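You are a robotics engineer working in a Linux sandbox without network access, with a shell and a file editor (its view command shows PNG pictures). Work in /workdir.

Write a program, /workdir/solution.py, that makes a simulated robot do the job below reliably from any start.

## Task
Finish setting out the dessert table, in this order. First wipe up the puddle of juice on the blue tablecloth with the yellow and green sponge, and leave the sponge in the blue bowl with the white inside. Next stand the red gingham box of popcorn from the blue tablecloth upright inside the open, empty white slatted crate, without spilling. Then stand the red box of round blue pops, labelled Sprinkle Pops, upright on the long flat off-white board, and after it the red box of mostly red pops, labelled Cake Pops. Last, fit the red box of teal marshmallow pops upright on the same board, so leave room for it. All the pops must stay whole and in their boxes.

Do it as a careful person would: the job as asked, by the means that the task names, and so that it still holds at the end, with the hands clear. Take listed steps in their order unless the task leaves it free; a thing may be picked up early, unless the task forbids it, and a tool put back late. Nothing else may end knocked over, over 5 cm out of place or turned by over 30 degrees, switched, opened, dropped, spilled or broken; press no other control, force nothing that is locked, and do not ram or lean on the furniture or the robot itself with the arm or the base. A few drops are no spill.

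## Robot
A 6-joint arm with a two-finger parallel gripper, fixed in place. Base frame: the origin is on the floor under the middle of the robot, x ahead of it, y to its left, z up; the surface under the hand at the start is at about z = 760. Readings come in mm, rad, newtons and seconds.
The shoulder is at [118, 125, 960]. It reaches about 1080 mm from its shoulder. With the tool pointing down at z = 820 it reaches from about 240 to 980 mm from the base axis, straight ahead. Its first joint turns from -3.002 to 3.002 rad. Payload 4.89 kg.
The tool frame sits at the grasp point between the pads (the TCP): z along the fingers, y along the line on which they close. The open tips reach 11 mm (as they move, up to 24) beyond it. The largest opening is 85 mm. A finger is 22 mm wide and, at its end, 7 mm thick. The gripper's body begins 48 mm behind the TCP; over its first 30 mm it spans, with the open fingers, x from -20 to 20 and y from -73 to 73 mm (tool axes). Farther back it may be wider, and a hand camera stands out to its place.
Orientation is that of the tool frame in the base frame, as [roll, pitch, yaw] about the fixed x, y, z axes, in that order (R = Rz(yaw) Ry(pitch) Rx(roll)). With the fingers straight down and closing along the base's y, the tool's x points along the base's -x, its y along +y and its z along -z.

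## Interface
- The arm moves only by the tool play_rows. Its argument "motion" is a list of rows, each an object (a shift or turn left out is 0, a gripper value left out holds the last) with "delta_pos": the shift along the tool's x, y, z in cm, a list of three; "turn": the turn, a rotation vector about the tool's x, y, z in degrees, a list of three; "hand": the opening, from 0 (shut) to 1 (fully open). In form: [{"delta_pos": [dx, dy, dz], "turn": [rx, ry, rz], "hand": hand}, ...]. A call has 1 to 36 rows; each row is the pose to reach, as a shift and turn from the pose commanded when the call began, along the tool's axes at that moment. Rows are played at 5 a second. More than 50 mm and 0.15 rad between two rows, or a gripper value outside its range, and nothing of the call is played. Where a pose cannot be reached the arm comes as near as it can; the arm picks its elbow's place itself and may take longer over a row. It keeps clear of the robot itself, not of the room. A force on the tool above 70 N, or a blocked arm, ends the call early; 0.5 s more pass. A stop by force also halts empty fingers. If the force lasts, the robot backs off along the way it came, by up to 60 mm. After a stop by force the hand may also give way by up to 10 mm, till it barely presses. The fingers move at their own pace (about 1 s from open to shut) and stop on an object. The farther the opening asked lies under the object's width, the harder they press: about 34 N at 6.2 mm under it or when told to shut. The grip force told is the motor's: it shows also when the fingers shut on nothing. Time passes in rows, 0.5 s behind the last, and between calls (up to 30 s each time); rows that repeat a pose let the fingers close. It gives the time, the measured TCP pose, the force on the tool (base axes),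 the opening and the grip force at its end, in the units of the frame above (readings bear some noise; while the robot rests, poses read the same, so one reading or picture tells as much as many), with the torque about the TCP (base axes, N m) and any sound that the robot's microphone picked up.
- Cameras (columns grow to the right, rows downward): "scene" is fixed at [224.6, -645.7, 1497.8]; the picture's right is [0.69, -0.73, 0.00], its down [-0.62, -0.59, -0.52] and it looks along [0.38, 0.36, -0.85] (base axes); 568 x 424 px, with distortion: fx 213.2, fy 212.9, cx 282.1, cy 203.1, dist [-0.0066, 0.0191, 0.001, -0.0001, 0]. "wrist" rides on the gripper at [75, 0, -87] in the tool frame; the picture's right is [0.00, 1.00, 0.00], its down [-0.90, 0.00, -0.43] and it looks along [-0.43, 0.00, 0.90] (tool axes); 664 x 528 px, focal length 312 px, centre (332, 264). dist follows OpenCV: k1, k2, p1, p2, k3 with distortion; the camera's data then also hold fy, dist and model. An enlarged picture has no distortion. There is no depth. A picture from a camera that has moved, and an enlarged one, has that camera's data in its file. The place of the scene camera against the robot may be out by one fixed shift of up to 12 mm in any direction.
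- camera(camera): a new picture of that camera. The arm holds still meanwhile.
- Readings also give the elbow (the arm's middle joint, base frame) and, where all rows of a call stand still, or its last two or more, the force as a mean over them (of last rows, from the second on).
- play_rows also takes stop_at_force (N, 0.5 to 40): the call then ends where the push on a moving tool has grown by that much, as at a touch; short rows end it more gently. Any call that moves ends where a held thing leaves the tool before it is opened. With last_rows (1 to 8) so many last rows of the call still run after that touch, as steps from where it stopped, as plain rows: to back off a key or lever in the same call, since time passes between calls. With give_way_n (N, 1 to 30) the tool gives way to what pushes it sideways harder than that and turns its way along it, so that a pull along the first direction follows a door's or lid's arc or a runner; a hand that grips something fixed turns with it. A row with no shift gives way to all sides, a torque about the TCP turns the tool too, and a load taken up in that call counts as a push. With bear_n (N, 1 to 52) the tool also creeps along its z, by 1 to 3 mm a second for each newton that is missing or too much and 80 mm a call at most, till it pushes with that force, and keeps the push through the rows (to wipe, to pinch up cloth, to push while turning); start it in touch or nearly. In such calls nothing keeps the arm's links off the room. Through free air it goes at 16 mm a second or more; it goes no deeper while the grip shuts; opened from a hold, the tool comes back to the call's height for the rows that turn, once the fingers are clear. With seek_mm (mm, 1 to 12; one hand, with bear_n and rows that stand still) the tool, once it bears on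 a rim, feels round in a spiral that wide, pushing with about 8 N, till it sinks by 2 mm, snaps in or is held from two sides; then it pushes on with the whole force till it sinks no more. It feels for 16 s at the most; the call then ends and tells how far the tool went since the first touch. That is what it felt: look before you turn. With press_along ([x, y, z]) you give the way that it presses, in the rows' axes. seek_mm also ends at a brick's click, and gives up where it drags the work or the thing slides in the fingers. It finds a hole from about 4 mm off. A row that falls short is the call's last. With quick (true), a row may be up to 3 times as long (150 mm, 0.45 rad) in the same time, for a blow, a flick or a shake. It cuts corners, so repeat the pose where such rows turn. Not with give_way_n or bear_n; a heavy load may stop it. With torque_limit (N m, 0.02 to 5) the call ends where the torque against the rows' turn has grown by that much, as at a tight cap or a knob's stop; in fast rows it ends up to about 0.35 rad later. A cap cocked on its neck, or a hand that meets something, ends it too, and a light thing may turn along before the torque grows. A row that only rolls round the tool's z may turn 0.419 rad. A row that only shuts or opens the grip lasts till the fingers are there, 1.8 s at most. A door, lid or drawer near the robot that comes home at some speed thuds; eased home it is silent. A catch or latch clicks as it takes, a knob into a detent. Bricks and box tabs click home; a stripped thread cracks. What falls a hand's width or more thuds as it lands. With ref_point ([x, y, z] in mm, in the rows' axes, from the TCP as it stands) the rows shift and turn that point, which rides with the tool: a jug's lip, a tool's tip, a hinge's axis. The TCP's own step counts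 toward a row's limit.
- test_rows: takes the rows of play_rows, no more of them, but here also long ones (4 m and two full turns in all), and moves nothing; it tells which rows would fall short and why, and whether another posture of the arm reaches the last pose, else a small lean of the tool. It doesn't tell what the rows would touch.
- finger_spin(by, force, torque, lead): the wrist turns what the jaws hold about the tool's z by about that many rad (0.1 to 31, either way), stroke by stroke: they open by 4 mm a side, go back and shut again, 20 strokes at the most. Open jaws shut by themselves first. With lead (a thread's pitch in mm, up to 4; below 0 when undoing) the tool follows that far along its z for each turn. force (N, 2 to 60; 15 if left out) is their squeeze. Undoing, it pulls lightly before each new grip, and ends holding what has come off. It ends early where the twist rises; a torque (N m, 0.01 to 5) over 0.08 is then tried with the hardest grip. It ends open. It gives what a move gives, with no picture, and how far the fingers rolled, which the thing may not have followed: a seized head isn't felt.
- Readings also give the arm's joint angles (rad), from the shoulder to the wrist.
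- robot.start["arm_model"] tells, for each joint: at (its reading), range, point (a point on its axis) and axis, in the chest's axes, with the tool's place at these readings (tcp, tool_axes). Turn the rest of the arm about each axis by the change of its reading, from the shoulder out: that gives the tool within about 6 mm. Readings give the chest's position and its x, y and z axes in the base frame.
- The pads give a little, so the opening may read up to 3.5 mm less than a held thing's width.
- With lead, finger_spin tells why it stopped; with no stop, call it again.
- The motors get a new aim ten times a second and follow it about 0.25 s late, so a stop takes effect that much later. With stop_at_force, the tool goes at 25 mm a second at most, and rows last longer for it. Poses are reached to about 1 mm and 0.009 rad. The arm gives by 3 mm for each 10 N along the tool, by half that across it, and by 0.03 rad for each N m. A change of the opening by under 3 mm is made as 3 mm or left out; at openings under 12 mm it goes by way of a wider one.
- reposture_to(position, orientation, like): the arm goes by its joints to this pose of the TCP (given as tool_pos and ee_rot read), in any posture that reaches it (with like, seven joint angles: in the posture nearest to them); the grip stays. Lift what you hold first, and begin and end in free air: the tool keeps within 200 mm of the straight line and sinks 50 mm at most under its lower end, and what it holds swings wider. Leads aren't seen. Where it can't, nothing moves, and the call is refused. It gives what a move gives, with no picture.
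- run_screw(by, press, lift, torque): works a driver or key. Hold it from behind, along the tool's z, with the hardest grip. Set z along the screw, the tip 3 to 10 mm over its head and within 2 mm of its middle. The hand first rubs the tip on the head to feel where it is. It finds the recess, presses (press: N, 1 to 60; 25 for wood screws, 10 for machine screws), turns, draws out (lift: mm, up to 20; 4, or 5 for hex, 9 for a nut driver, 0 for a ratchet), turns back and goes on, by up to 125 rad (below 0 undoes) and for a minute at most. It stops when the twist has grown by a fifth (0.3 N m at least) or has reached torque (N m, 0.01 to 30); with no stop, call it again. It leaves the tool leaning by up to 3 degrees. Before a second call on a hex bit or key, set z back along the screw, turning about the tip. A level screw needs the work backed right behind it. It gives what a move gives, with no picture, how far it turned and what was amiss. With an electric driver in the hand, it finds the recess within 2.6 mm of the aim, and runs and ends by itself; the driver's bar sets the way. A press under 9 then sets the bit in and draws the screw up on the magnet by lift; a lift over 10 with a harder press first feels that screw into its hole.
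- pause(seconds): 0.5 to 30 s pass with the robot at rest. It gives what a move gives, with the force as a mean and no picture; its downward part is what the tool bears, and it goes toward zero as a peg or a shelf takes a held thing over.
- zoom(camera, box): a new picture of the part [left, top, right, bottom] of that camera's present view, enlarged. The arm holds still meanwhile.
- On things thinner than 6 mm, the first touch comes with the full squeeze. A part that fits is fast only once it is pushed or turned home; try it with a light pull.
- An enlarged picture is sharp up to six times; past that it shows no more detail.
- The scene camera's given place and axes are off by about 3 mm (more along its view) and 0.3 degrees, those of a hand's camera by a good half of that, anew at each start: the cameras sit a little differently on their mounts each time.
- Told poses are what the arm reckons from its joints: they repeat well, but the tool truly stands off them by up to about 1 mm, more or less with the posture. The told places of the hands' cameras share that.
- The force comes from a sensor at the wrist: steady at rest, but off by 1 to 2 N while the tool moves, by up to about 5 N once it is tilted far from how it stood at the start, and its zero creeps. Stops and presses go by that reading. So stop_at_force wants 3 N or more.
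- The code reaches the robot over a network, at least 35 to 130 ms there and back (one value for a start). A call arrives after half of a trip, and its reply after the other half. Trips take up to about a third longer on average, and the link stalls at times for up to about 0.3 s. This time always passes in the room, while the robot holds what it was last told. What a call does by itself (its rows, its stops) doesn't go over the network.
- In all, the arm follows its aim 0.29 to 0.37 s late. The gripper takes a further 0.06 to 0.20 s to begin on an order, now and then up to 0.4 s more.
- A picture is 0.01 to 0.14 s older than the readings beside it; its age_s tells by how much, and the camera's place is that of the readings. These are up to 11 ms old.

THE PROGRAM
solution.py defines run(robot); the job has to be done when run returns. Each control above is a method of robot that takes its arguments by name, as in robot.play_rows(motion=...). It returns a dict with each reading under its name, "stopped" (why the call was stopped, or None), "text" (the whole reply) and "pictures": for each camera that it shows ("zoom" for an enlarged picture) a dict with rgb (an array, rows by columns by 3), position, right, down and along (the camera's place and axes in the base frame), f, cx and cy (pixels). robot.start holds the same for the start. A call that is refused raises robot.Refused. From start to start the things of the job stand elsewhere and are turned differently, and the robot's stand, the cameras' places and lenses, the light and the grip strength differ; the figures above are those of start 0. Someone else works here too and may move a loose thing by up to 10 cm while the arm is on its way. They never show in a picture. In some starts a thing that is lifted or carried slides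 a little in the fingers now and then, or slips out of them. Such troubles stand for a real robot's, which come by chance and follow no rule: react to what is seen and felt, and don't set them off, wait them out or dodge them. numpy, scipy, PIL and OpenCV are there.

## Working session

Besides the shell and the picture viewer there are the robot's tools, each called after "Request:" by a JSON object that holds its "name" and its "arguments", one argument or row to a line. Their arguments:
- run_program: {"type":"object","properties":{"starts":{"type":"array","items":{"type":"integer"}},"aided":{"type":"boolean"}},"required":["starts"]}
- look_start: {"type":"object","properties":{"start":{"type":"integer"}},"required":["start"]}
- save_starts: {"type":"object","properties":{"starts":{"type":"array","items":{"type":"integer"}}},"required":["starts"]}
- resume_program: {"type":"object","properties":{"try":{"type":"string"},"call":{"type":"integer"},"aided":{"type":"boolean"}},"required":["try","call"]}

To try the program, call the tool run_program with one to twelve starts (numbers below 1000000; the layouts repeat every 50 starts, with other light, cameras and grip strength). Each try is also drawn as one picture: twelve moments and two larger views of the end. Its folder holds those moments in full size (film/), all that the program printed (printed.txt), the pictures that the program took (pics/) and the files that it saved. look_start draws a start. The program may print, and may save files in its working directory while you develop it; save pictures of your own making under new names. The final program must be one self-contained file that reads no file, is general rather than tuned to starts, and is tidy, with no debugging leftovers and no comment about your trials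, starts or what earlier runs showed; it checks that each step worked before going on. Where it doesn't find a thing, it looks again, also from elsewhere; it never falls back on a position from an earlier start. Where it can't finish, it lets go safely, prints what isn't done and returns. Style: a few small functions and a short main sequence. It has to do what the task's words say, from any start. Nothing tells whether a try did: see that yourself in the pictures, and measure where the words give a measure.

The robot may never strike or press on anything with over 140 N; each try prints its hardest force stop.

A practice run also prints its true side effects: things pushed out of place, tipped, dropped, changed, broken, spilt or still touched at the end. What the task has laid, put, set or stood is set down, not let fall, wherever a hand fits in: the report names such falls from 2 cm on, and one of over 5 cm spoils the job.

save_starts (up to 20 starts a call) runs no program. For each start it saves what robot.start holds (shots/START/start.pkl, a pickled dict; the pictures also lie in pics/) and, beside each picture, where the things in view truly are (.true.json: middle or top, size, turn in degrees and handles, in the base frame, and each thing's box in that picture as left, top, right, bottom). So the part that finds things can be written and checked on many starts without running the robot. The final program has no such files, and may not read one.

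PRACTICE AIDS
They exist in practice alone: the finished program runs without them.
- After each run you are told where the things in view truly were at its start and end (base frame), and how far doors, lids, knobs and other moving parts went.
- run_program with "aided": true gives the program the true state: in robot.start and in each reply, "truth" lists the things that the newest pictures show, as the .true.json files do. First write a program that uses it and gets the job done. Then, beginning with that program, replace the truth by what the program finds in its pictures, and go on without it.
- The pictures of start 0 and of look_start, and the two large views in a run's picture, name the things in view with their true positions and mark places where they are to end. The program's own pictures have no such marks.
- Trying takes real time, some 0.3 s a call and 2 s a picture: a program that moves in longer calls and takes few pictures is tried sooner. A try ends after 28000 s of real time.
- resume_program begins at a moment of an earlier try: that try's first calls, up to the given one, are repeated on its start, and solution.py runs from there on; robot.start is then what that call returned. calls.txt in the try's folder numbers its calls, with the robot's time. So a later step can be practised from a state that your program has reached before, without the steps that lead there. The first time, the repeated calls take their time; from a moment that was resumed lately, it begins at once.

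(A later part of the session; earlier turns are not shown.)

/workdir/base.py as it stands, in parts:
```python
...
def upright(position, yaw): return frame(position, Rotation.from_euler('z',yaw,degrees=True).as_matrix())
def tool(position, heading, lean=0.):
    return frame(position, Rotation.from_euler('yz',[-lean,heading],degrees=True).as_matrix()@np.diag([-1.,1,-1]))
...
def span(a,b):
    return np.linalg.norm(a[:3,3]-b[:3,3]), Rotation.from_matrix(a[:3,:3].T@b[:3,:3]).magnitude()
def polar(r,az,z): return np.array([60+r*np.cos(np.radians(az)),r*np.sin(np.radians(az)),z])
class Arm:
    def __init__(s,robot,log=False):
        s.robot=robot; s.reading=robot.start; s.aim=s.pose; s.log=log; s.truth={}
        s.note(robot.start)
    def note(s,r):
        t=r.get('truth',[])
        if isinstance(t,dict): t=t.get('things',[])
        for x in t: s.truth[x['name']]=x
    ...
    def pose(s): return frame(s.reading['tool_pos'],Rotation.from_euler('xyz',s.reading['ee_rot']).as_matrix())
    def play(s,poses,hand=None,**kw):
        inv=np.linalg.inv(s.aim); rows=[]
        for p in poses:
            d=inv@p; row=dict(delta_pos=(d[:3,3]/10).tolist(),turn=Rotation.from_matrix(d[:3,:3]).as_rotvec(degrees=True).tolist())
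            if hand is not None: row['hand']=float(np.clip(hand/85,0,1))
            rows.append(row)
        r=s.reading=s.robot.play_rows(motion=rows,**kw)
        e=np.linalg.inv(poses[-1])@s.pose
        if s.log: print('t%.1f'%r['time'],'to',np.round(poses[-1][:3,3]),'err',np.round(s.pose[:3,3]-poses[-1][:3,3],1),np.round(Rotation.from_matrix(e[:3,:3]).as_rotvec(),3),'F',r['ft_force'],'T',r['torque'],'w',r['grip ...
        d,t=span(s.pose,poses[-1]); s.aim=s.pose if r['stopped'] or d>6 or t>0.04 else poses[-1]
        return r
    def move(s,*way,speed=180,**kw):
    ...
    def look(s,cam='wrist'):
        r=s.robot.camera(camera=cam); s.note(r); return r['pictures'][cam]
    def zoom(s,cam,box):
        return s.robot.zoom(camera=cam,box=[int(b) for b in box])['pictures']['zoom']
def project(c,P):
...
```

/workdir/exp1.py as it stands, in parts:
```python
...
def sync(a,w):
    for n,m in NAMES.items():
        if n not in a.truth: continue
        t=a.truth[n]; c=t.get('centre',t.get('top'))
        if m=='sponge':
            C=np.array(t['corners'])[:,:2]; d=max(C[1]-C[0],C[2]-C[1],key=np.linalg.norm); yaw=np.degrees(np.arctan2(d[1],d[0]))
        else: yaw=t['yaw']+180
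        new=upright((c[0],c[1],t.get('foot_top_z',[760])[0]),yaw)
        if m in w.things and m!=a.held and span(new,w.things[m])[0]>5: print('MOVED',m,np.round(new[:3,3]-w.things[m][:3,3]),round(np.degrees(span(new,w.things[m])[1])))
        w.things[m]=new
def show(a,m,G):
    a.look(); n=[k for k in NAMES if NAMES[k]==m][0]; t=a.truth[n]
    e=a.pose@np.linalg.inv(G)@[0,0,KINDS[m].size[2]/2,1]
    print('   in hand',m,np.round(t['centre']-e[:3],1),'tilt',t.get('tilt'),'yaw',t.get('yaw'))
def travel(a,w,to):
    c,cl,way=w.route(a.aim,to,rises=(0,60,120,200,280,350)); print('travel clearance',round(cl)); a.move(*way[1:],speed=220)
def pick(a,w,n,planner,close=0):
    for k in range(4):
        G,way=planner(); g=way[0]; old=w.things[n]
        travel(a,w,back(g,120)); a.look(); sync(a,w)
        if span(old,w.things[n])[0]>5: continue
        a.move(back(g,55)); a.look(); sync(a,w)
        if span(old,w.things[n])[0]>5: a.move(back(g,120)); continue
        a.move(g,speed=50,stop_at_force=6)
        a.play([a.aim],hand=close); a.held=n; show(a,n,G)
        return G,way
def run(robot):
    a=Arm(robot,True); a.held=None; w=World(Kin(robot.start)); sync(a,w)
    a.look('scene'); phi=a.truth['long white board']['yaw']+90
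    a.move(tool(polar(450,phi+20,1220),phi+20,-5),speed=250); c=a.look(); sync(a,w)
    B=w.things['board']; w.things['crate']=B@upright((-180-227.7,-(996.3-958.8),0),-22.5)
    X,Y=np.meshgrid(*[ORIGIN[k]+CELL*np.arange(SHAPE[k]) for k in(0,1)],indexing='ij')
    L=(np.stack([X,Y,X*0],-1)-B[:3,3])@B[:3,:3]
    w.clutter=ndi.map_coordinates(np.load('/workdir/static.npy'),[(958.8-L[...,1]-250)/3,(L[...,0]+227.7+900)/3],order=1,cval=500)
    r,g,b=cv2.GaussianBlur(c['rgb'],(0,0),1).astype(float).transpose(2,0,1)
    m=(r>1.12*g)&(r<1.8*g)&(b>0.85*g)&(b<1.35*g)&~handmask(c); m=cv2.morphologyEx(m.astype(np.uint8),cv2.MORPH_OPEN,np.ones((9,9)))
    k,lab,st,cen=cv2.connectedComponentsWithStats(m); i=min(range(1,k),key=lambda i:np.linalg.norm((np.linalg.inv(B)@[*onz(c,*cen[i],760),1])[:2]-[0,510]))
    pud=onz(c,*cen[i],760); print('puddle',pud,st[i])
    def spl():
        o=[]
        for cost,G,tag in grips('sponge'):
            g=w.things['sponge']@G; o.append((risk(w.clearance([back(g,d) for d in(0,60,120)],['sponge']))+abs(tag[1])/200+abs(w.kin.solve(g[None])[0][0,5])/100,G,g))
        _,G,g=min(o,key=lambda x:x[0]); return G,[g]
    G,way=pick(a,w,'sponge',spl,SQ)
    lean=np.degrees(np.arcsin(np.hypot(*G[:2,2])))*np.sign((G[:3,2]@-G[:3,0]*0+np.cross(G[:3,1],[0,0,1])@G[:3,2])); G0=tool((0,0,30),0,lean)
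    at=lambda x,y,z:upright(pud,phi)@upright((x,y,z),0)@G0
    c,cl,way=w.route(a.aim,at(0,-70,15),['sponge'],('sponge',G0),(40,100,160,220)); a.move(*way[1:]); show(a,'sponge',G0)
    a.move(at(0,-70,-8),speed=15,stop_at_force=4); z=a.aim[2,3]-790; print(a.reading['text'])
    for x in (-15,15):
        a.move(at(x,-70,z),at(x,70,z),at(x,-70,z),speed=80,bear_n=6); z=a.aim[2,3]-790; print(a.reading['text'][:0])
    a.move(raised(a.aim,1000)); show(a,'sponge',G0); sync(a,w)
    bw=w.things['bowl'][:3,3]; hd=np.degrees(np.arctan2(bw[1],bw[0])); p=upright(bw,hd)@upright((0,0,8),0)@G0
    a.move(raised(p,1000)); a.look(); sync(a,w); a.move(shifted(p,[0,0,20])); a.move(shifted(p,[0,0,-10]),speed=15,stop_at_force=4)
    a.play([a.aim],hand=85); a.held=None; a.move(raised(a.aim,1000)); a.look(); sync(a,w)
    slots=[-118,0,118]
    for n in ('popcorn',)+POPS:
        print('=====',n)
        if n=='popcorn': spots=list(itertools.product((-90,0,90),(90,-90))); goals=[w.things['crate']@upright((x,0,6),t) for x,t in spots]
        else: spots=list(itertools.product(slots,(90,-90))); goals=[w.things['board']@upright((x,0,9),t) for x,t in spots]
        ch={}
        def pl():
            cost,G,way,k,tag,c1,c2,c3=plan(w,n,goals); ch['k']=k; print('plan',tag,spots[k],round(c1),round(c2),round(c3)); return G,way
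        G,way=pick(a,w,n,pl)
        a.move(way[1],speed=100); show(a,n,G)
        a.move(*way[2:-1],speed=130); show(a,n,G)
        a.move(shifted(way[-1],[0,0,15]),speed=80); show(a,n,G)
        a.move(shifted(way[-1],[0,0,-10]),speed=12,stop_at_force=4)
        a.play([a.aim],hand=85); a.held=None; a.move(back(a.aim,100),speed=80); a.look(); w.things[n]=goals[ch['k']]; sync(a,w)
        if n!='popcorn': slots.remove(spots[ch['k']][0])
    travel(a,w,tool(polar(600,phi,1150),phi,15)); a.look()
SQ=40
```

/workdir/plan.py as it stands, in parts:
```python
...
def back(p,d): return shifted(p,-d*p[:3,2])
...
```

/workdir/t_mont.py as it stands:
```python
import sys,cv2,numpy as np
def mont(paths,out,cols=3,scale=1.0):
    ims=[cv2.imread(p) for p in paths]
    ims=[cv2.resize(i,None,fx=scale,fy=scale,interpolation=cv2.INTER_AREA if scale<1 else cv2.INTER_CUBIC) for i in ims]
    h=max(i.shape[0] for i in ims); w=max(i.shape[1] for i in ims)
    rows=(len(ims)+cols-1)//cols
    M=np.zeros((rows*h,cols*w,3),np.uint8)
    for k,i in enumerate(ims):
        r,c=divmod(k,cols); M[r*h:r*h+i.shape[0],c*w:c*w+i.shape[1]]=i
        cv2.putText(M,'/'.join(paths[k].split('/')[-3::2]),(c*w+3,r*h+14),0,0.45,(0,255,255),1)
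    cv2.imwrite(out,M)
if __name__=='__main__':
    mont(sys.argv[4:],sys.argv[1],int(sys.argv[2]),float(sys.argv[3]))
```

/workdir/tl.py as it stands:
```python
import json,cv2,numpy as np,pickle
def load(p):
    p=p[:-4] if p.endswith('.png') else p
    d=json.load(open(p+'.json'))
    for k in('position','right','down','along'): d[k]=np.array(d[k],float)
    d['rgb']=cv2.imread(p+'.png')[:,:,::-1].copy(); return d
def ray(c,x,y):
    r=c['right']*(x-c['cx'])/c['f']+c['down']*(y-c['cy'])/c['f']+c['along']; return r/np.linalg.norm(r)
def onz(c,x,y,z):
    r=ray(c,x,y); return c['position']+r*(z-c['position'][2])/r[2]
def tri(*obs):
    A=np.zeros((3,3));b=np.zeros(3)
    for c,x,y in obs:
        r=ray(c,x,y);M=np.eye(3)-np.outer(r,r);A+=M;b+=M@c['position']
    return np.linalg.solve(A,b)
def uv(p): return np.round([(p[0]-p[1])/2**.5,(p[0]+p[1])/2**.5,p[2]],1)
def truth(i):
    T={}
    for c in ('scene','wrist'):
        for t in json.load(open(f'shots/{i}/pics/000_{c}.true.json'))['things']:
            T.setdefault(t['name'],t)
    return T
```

```bash
cd /workdir; R=runs/009_start1; cut -c1-175 $R/printed.txt | grep -v "^\(tool_pos\|ee_rot\|joint\|chest\|elbow\|torque\|gripper\|time\|ft_\)" | sed 's/stopped in row/STOP/; s/None {}//' | head -62; ls $R/pics/*.png | wc -l
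```

```text
t2.1 to [ 468. -190. 1220.] err [0.2 0.5 0. ] [ 0.002 -0.     0.   ] F [0.5, -0.1, -0.2] T [0.02, 0.08, -0.01] w 85.2 0.1 
puddle [ 482.37710335 -155.48134936  760.        ] [ 327  156   59   63 2935]
travel clearance 58
t5.4 to [ 290. -344.  910.] err [-0.2 -0.1  0.1] [-0.002  0.002  0.001] F [-0.1, -0.1, 0.0] T [0.02, 0.0, 0.01] w 85.2 0.0 
t7.1 to [ 290. -344.  845.] err [0.  0.1 0.3] [-0.002  0.002 -0.001] F [0.0, 0.0, 0.2] T [-0.01, 0.0, -0.01] w 85.2 0.0 
t10.4 to [ 290. -344.  790.] err [-0.1  0.5  0.2] [-0.002  0.002 -0.001] F [0.0, 0.5, 0.2] T [-0.08, 0.0, 0.01] w 85.2 0.0 
t12.9 to [ 290. -344.  790.] err [ 0.2 -0.3  2. ] [-0.    -0.002  0.001] F [-0.2, 0.9, 5.4] T [-0.06, 0.01, 0.0] w 43.6 8.5 
   in hand sponge [-0.2  0.3 -2. ] tilt None yaw None
t16.5 to [ 433. -205.  805.] err [-0.4  0.4  0.1] [ 0.002 -0.002  0.002] F [0.1, 0.1, 0.2] T [-0.02, 0.02, 0.01] w 42.8 6.7 
   in hand sponge [ 0.5 -0.4 -7.1] tilt None yaw None
t18.8 to [ 433. -205.  782.] err [ 0.4  0.2 13.4] [ 0.004 -0.002  0.002] F [-0.4, 0.3, 2.4] T [-0.01, -0.03, 0.0] w 43.2 7.0 STOP 7: the force on the tool changed by
STOP 7: the force on the tool changed by as much as was asked; the commanded pose now lies on the row's line, as far along as the tool got
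t23.8 to [ 422. -194.  795.] err [ 0.8  0.4 -4.9] [-0.009  0.003  0.001] F [3.2, 3.8, 5.6] T [0.04, -0.08, 0.0] w 43.6 8.4 

t29.0 to [ 443. -216.  795.] err [ 0.8  0.8 -5.4] [-0.009  0.003  0.001] F [3.8, 4.0, 6.2] T [0.04, -0.08, -0.01] w 43.6 8.3 

t31.4 to [ 443. -216. 1000.] err [-0.9  0.1 -8.2] [-0.002  0.006  0.002] F [-0.1, -0.1, -0.6] T [0.02, -0.02, 0.0] w 42.8 6.2 
   in hand sponge [ 0.4 -0.6 -7.8] tilt None yaw None
MOVED bowl [ 8. 10.  0.] 0
t34.8 to [ 625.   53. 1000.] err [-0.5  0.5  0.7] [-0.002  0.    -0.003] F [-0.5, -0.2, -0.7] T [0.03, -0.06, -0.01] w 42.8 6.8 
t37.4 to [625.  53. 818.] err [-0.3 -0.6  1.1] [ 0.004 -0.005 -0.001] F [0.1, 0.0, 0.1] T [-0.01, 0.02, 0.01] w 42.8 6.7 
t39.8 to [625.  53. 788.] err [ 0.5 -0.6 15.6] [ 0.004 -0.005 -0.001] F [0.1, 0.1, 1.8] T [0.0, 0.02, 0.0] w 43.2 7.0 STOP 9: the force on the tool changed by as muc
t41.4 to [626.  52. 804.] err [-0.1  0.  -0.8] [-0.  0. -0.] F [-0.2, 0.2, -0.1] T [-0.01, -0.03, 0.01] w 85.2 0.1 
t43.8 to [ 626.   52. 1000.] err [-0.5  0.  -0.2] [-0.  0. -0.] F [0.3, -0.1, -0.3] T [0.01, 0.05, 0.0] w 85.2 0.1 
===== popcorn
plan (180, 45, 32, 142, 9, 50) (0, 90) 35 14 14
travel clearance 66
t50.5 to [ 505. -371. 1047.] err [ 1.1 -1.1 -0.5] [-0.002  0.004 -0.001] F [1.4, -1.3, -1.5] T [0.08, 0.23, -0.13] w 85.2 0.1 
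t56.1 to [ 119. -588.  987.] err [ 1.2 -1.7 -0.9] [-0.003 -0.005 -0.005] F [-0.7, 1.6, 2.4] T [-0.39, -0.17, 0.02] w 85.2 0.0 
t57.9 to [  98. -547.  941.] err [ 1.  -1.7 -0.7] [-0.003 -0.004 -0.005] F [-1.3, 1.3, 2.4] T [-0.35, -0.23, -0.05] w 85.2 0.2 
t61.2 to [  81. -513.  902.] err [ 1.3 -1.8 -0.5] [-0.003 -0.004 -0.005] F [-1.4, 1.7, 2.5] T [-0.41, -0.25, -0.05] w 85.2 0.1 
t63.5 to [  81. -513.  902.] err [ 1.6 -2.  -0.2] [-0.002 -0.005 -0.006] F [-1.3, 2.0, 5.9] T [-0.38, -0.26, -0.05] w 60.4 19.8 
   in hand popcorn [-2.5  5.7 -0.4] tilt 0 yaw 116.0
t66.5 to [  81. -513. 1062.] err [ 1.  -1.9 -0.5] [-0.001 -0.004 -0.005] F [-1.4, 1.6, 1.5] T [-0.34, -0.23, -0.06] w 60.4 19.7 
   in hand popcorn [-1.9  5.7 -0.1] tilt 0 yaw 116.0
t72.7 to [ 277. -703. 1062.] err [ 2.1 -1.4 -1.4] [-0.003 -0.002 -0.001] F [0.5, -1.9, -2.4] T [0.08, 0.21, -0.23] w 60.0 19.3 
t78.8 to [ 569. -812. 1062.] err [ 2.  -0.6 -1.7] [-0.    -0.002 -0.004] F [1.5, 0.0, -2.9] T [-0.26, 0.04, -0.16] w 60.0 19.3 
   in hand popcorn [ 1.8 -5.5 -0.8] tilt 1 yaw -68.0
t81.9 to [ 569. -812.  923.] err [ 1.8 -0.5 -1.6] [-0.    -0.002 -0.004] F [1.7, -1.2, -2.5] T [-0.07, 0.09, -0.13] w 60.0 19.1 
   in hand popcorn [ 2.  -5.6 -0.9] tilt 1 yaw -68.0
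t84.7 to [ 569. -812.  898.] err [ 1.7 -0.5 10.5] [-0.001 -0.006 -0.002] F [2.2, -1.2, -1.4] T [-0.36, 0.02, -0.13] w 60.0 19.2 STOP 10: the force on the tool change
t86.1 to [ 571. -813.  908.] err [ 0.  -0.1  0.1] [-0.001  0.009 -0.   ] F [1.8, -0.8, -2.3] T [-0.14, 0.08, -0.13] w 85.2 0.1 
t88.8 to [ 544. -747.  979.] err [ 0.1 -0.1  0.7] [-0.001  0.007 -0.   ] F [2.1, -0.8, -3.0] T [-0.21, 0.08, -0.17] w 85.2 0.0 
MOVED popcorn [ 4. -6.  0.] 0
===== sprinkle
plan (0, 45, 20, 90, 7, 8) (-118, -90) 36 13 18
travel clearance 48
t94.2 to [ 532. -486.  935.] err [0.  0.3 2.8] [-0.004 -0.006  0.003] F [-1.1, 3.7, 2.2] T [-0.51, 0.05, -0.31] w 85.2 0.1 
t96.0 to [ 564. -454.  889.] err [-0.7  0.4  2.9] [-0.004 -0.006  0.003] F [-0.4, 3.6, 2.1] T [-0.49, 0.11, -0.24] w 85.2 0.1 
t99.3 to [ 592. -426.  850.] err [0.  0.6 2.8] [-0.003 -0.006  0.003] F [-0.6, 3.7, 2.4] T [-0.53, 0.11, -0.27] w 85.2 0.1 
t101.4 to [ 592. -426.  850.] err [-0.1  0.3  3.1] [-0.004 -0.006  0.001] F [-0.9, 3.6, 2.5] T [-0.53, 0.11, -0.22] w 68.4 20.6 
   in hand sprinkle [ 0.1  0.4 -3.3] tilt 0 yaw -135.0
t103.6 to [ 592. -426.  920.] err [0.3 0.1 3. ] [-0.003 -0.002  0.003] F [-0.7, 3.9, -0.4] T [-0.58, 0.15, -0.28] w 68.4 20.8 
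   in hand sprinkle [ 0.7 -0.3 -3.1] tilt 0 yaw -135.0
t110.0 to [ 732. -577.  920.] err [0.3 0.9 1. ] [-0.005  0.006  0.   ] F [1.7, 0.8, -4.3] T [-0.16, 0.07, -0.19] w 68.4 20.2 
   in hand sprinkle [ 0.1  0.2 -2.8] tilt 1 yaw 135.0
t112.0 to [ 732. -577.  874.] err [0.6 0.6 1.4] [-0.005  0.006  0.   ] F [1.6, 0.5, -3.9] T [-0.08, 0.09, -0.13] w 68.4 20.7 
   in hand sprinkle [-0.2  0.5 -3.2] tilt 1 yaw 135.0
t114.7 to [ 732. -577.  849.] err [-0.3  0.5 13.6] [-0.005 -0.002  0.   ] F [2.2, 0.2, -2.4] T [-0.2, 0.01, -0.14] w 68.4 20.3 STOP 10: the force on the tool changed
t116.1 to [ 732. -577.  863.] err [ 0.  -0.1  0.2] [-0.005  0.007  0.002] F [1.7, 1.0, -1.6] T [-0.21, 0.04, -0.16] w 85.2 0.0 
t118.7 to [ 681. -527.  933.] err [ 0.7 -0.4  0.7] [-0.005  0.007  0.002] F [1.9, 0.3, -2.0] T [-0.17, 0.01, -0.14] w 85.2 0.0 
===== cake
40
```

```bash
cd /workdir; P=runs/009_start1/pics; python3 t_mont.py v/a.png 6 0.5 $(ls $P/*wrist.png | tail -n +3 | head -36)
```

```text
(no output)
```

View /workdir/v/a.png

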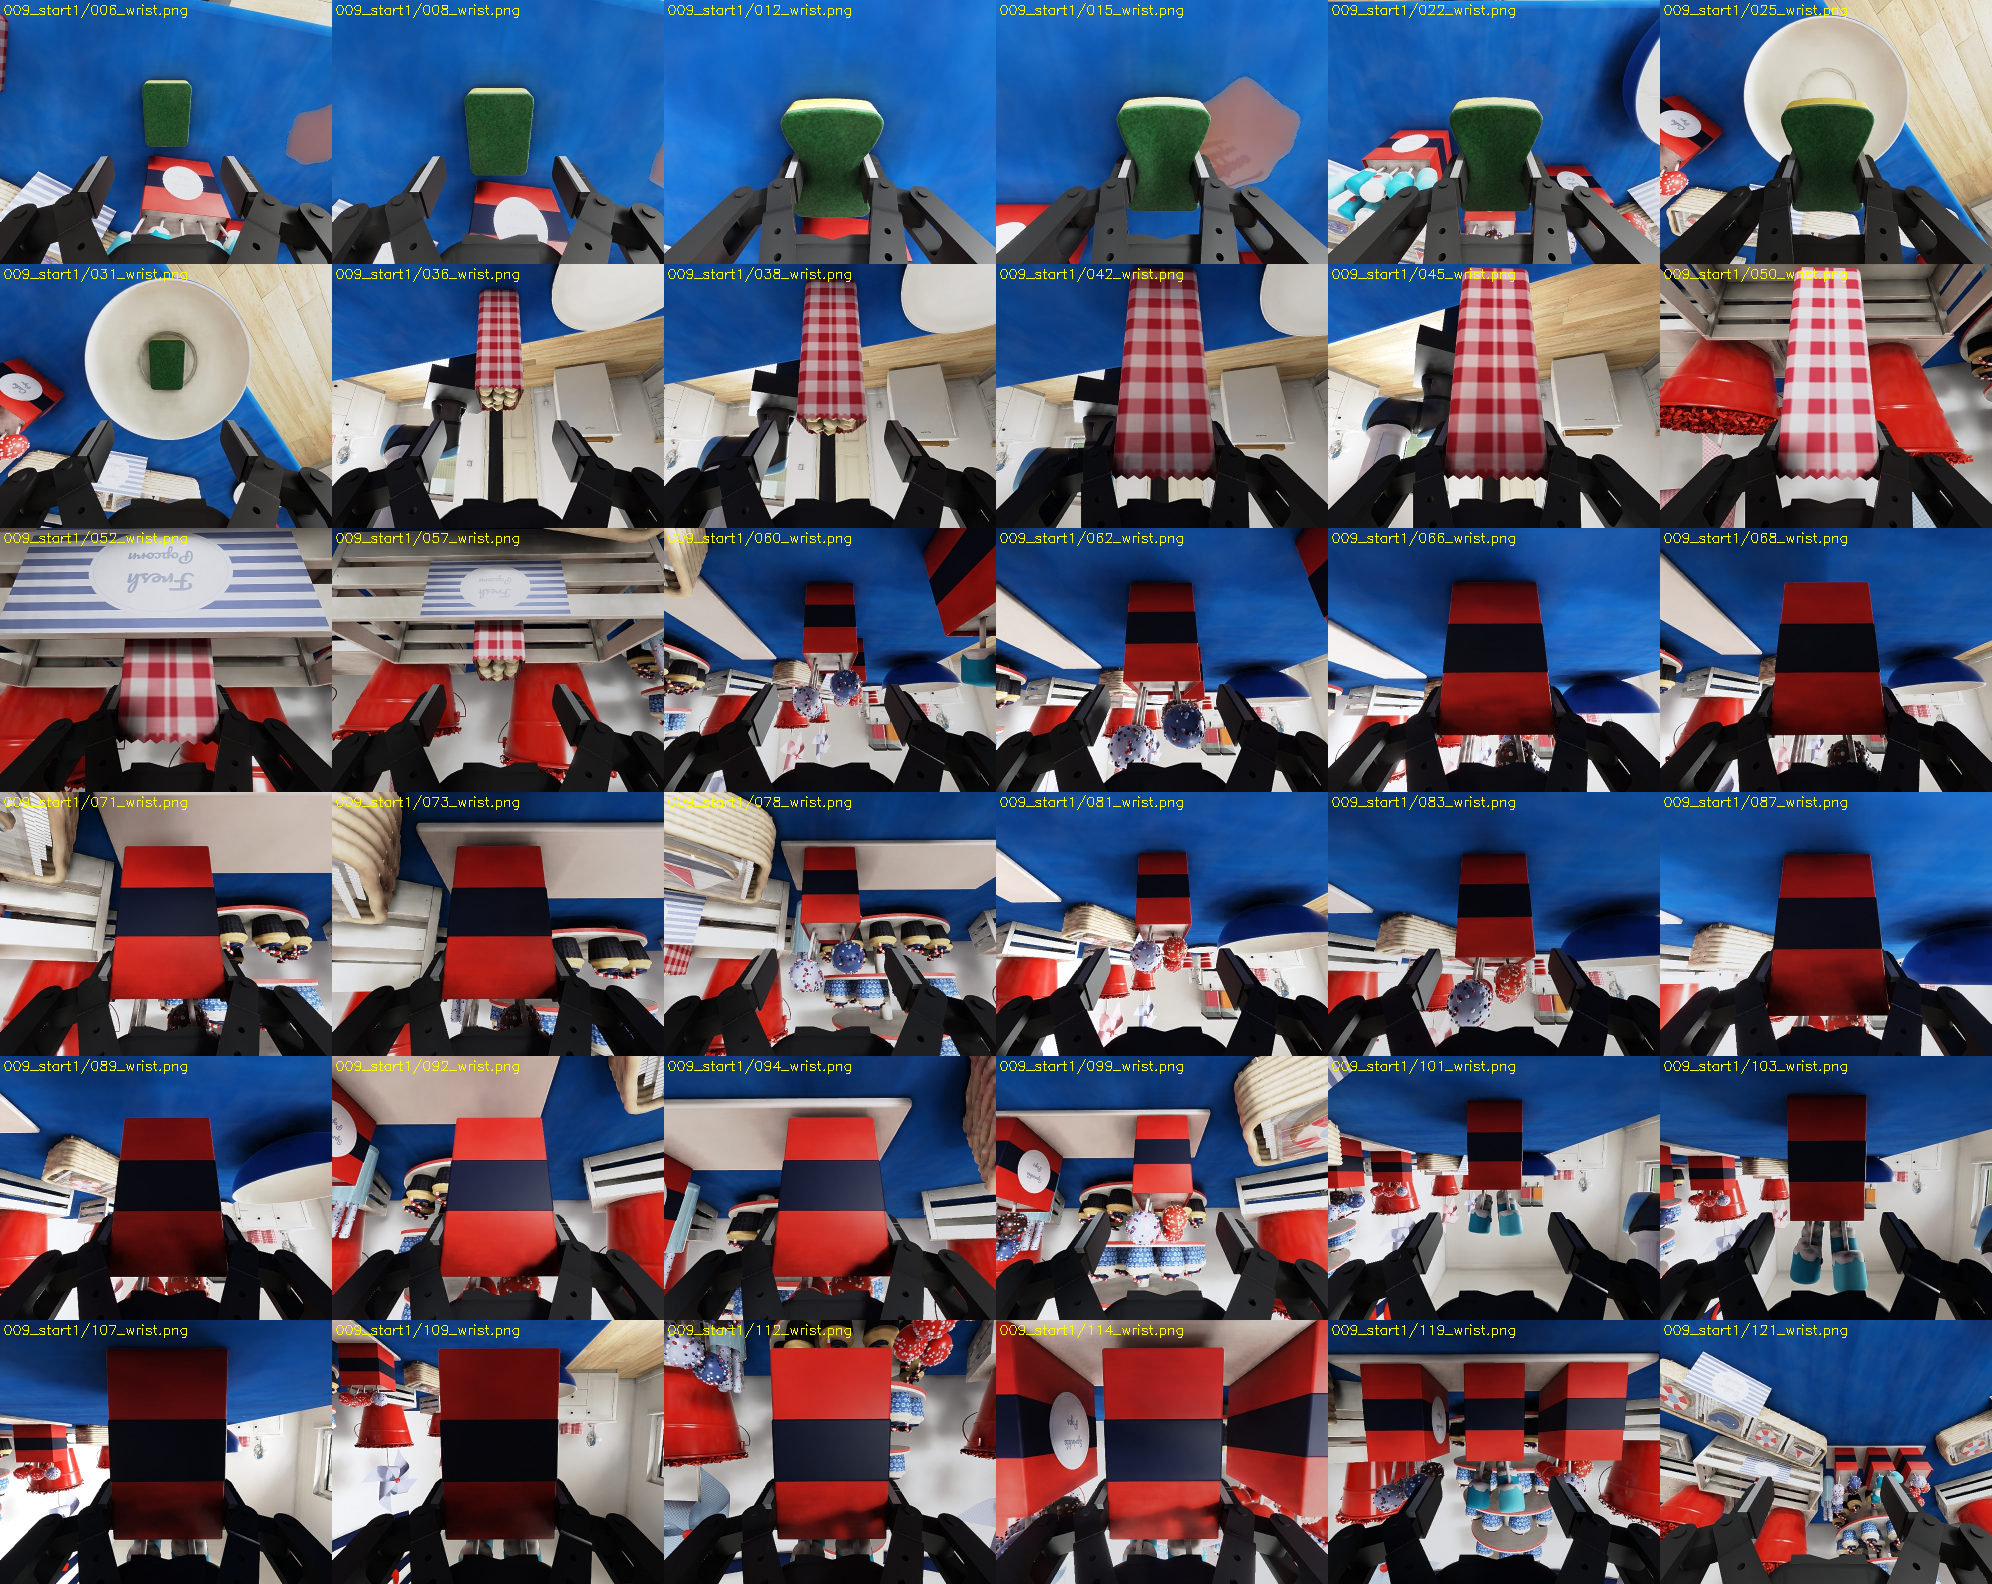

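```bash
cd /workdir; python3 - <<'E'
s=open('base.py').read()
s=s.replace("d,t=span(s.pose,poses[-1]); s.aim=s.pose if r['stopped'] or d>6 or t>0.04 else poses[-1]","s.aim=s.pose\n        if r['stopped'] and 'as much as was asked' not in r['stopped']: print('STOP',r['time'],r['tool_pos'],r['gripper_width'],r['stopped'],r['text'][-200:] if 'sound' in r['text'] else '')")
s=s.replace("{k:v for k,v in r.items() if 'sound' in k or 'hear' in k})","{k:v for k,v in r.items() if 'sound' in k or 'hear' in k},file=LOG,flush=True)")
s=s.replace("s.truth={}\n","s.truth={}; s.n=0; global LOG; LOG=open('log.txt','w') if log else None\n")
s=s.replace("s.note(r); return r['pictures'][cam]","s.note(r)\n        if s.log: pickle.dump(dict(pic=r['pictures'][cam],truth=dict(s.truth),fresh=[t['name'] for t in r.get('truth',[])],pose=s.pose,width=s.reading['gripper_width'],held=getattr(s,'held',None),tag=getattr(s,'tag','')),open(f'd{s.n:03d}.pkl','wb')); s.n+=1\n        return r['pictures'][cam]")
open('base.py','w').write(s)
s=open('exp1.py').read()
s=s.replace("print('MOVED',m,","print('MOVED',a.reading['time'],a.tag,m,").replace(">5: print('MOVED'",">7: print('MOVED'")
s=s.replace("    print('   in hand',m,np.round(t['centre']-e[:3],1),'tilt',t.get('tilt'),'yaw',t.get('yaw'))","    d=t['centre']-e[:3]\n    if np.linalg.norm(d)>(9 if m=='sponge' else 4) or t.get('tilt',0)>1: print('  hand',a.reading['time'],m,np.round(d),t.get('tilt'),'z',round(a.pose[2,3]),a.reading['gripper_width'])")
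s=s.replace("; print('travel clearance',round(cl))","").replace("; print(a.reading['text'])","").replace("; print(a.reading['text'][:0])","").replace("; print('puddle',pud,st[i])","").replace("        print('=====',n)\n","")
s=s.replace("; print('plan',tag,spots[k],round(c1),round(c2),round(c3))","")
s=s.replace("a.held=None; w=World","a.held=None; a.tag='survey'; w=World")
s=s.replace("    a.move(tool(polar(450,phi+20,1220),phi+20,-5),speed=250); c=a.look(); sync(a,w)\n","""    for r_,l_,d in [(450,-5,x) for x in(-33,-5,23,50)]+[(740,5,x) for x in(35,12,-12,-30)]:
        a.move(tool(polar(r_,phi+d,1220),phi+d,l_),speed=250); x=a.look(); sync(a,w)
        if d==23: c=x
""")
s=s.replace("travel(a,w,back(g,120)); a.look()","a.tag='hover '+n; travel(a,w,back(g,120)); a.look()").replace("a.move(back(g,55)); a.look()","a.tag='near '+n; a.move(back(g,55)); a.look()").replace("a.held=n; show","a.held=n; a.tag='held '+n; show")
s=s.replace("a.held=None; a.move(back","a.held=None; a.tag='after '+n; a.move(back").replace("a.held=None; a.move(raised","a.held=None; a.tag='after sponge'; a.move(raised")
s=s.replace("upright(pud,phi)@","upright(pud,phi+90)@").replace("-70","-55").replace(",70,",",55,").replace("    travel(a,w,tool(polar(600","    a.tag='end'; travel(a,w,tool(polar(600")
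s=s.replace("a.move(*way[2:-1],speed=130); show(a,n,G)","a.move(*way[2:-1],speed=130); show(a,n,G)\n        if a.reading['gripper_width']<50: return")
s=s.replace("a.move(way[1],speed=100); show(a,n,G)","a.move(way[1],speed=100); show(a,n,G)\n        if a.reading['gripper_width']<50: return")
open('exp1.py','w').write(s)
E
cp exp1.py solution.py
```

```text
(no output)
```

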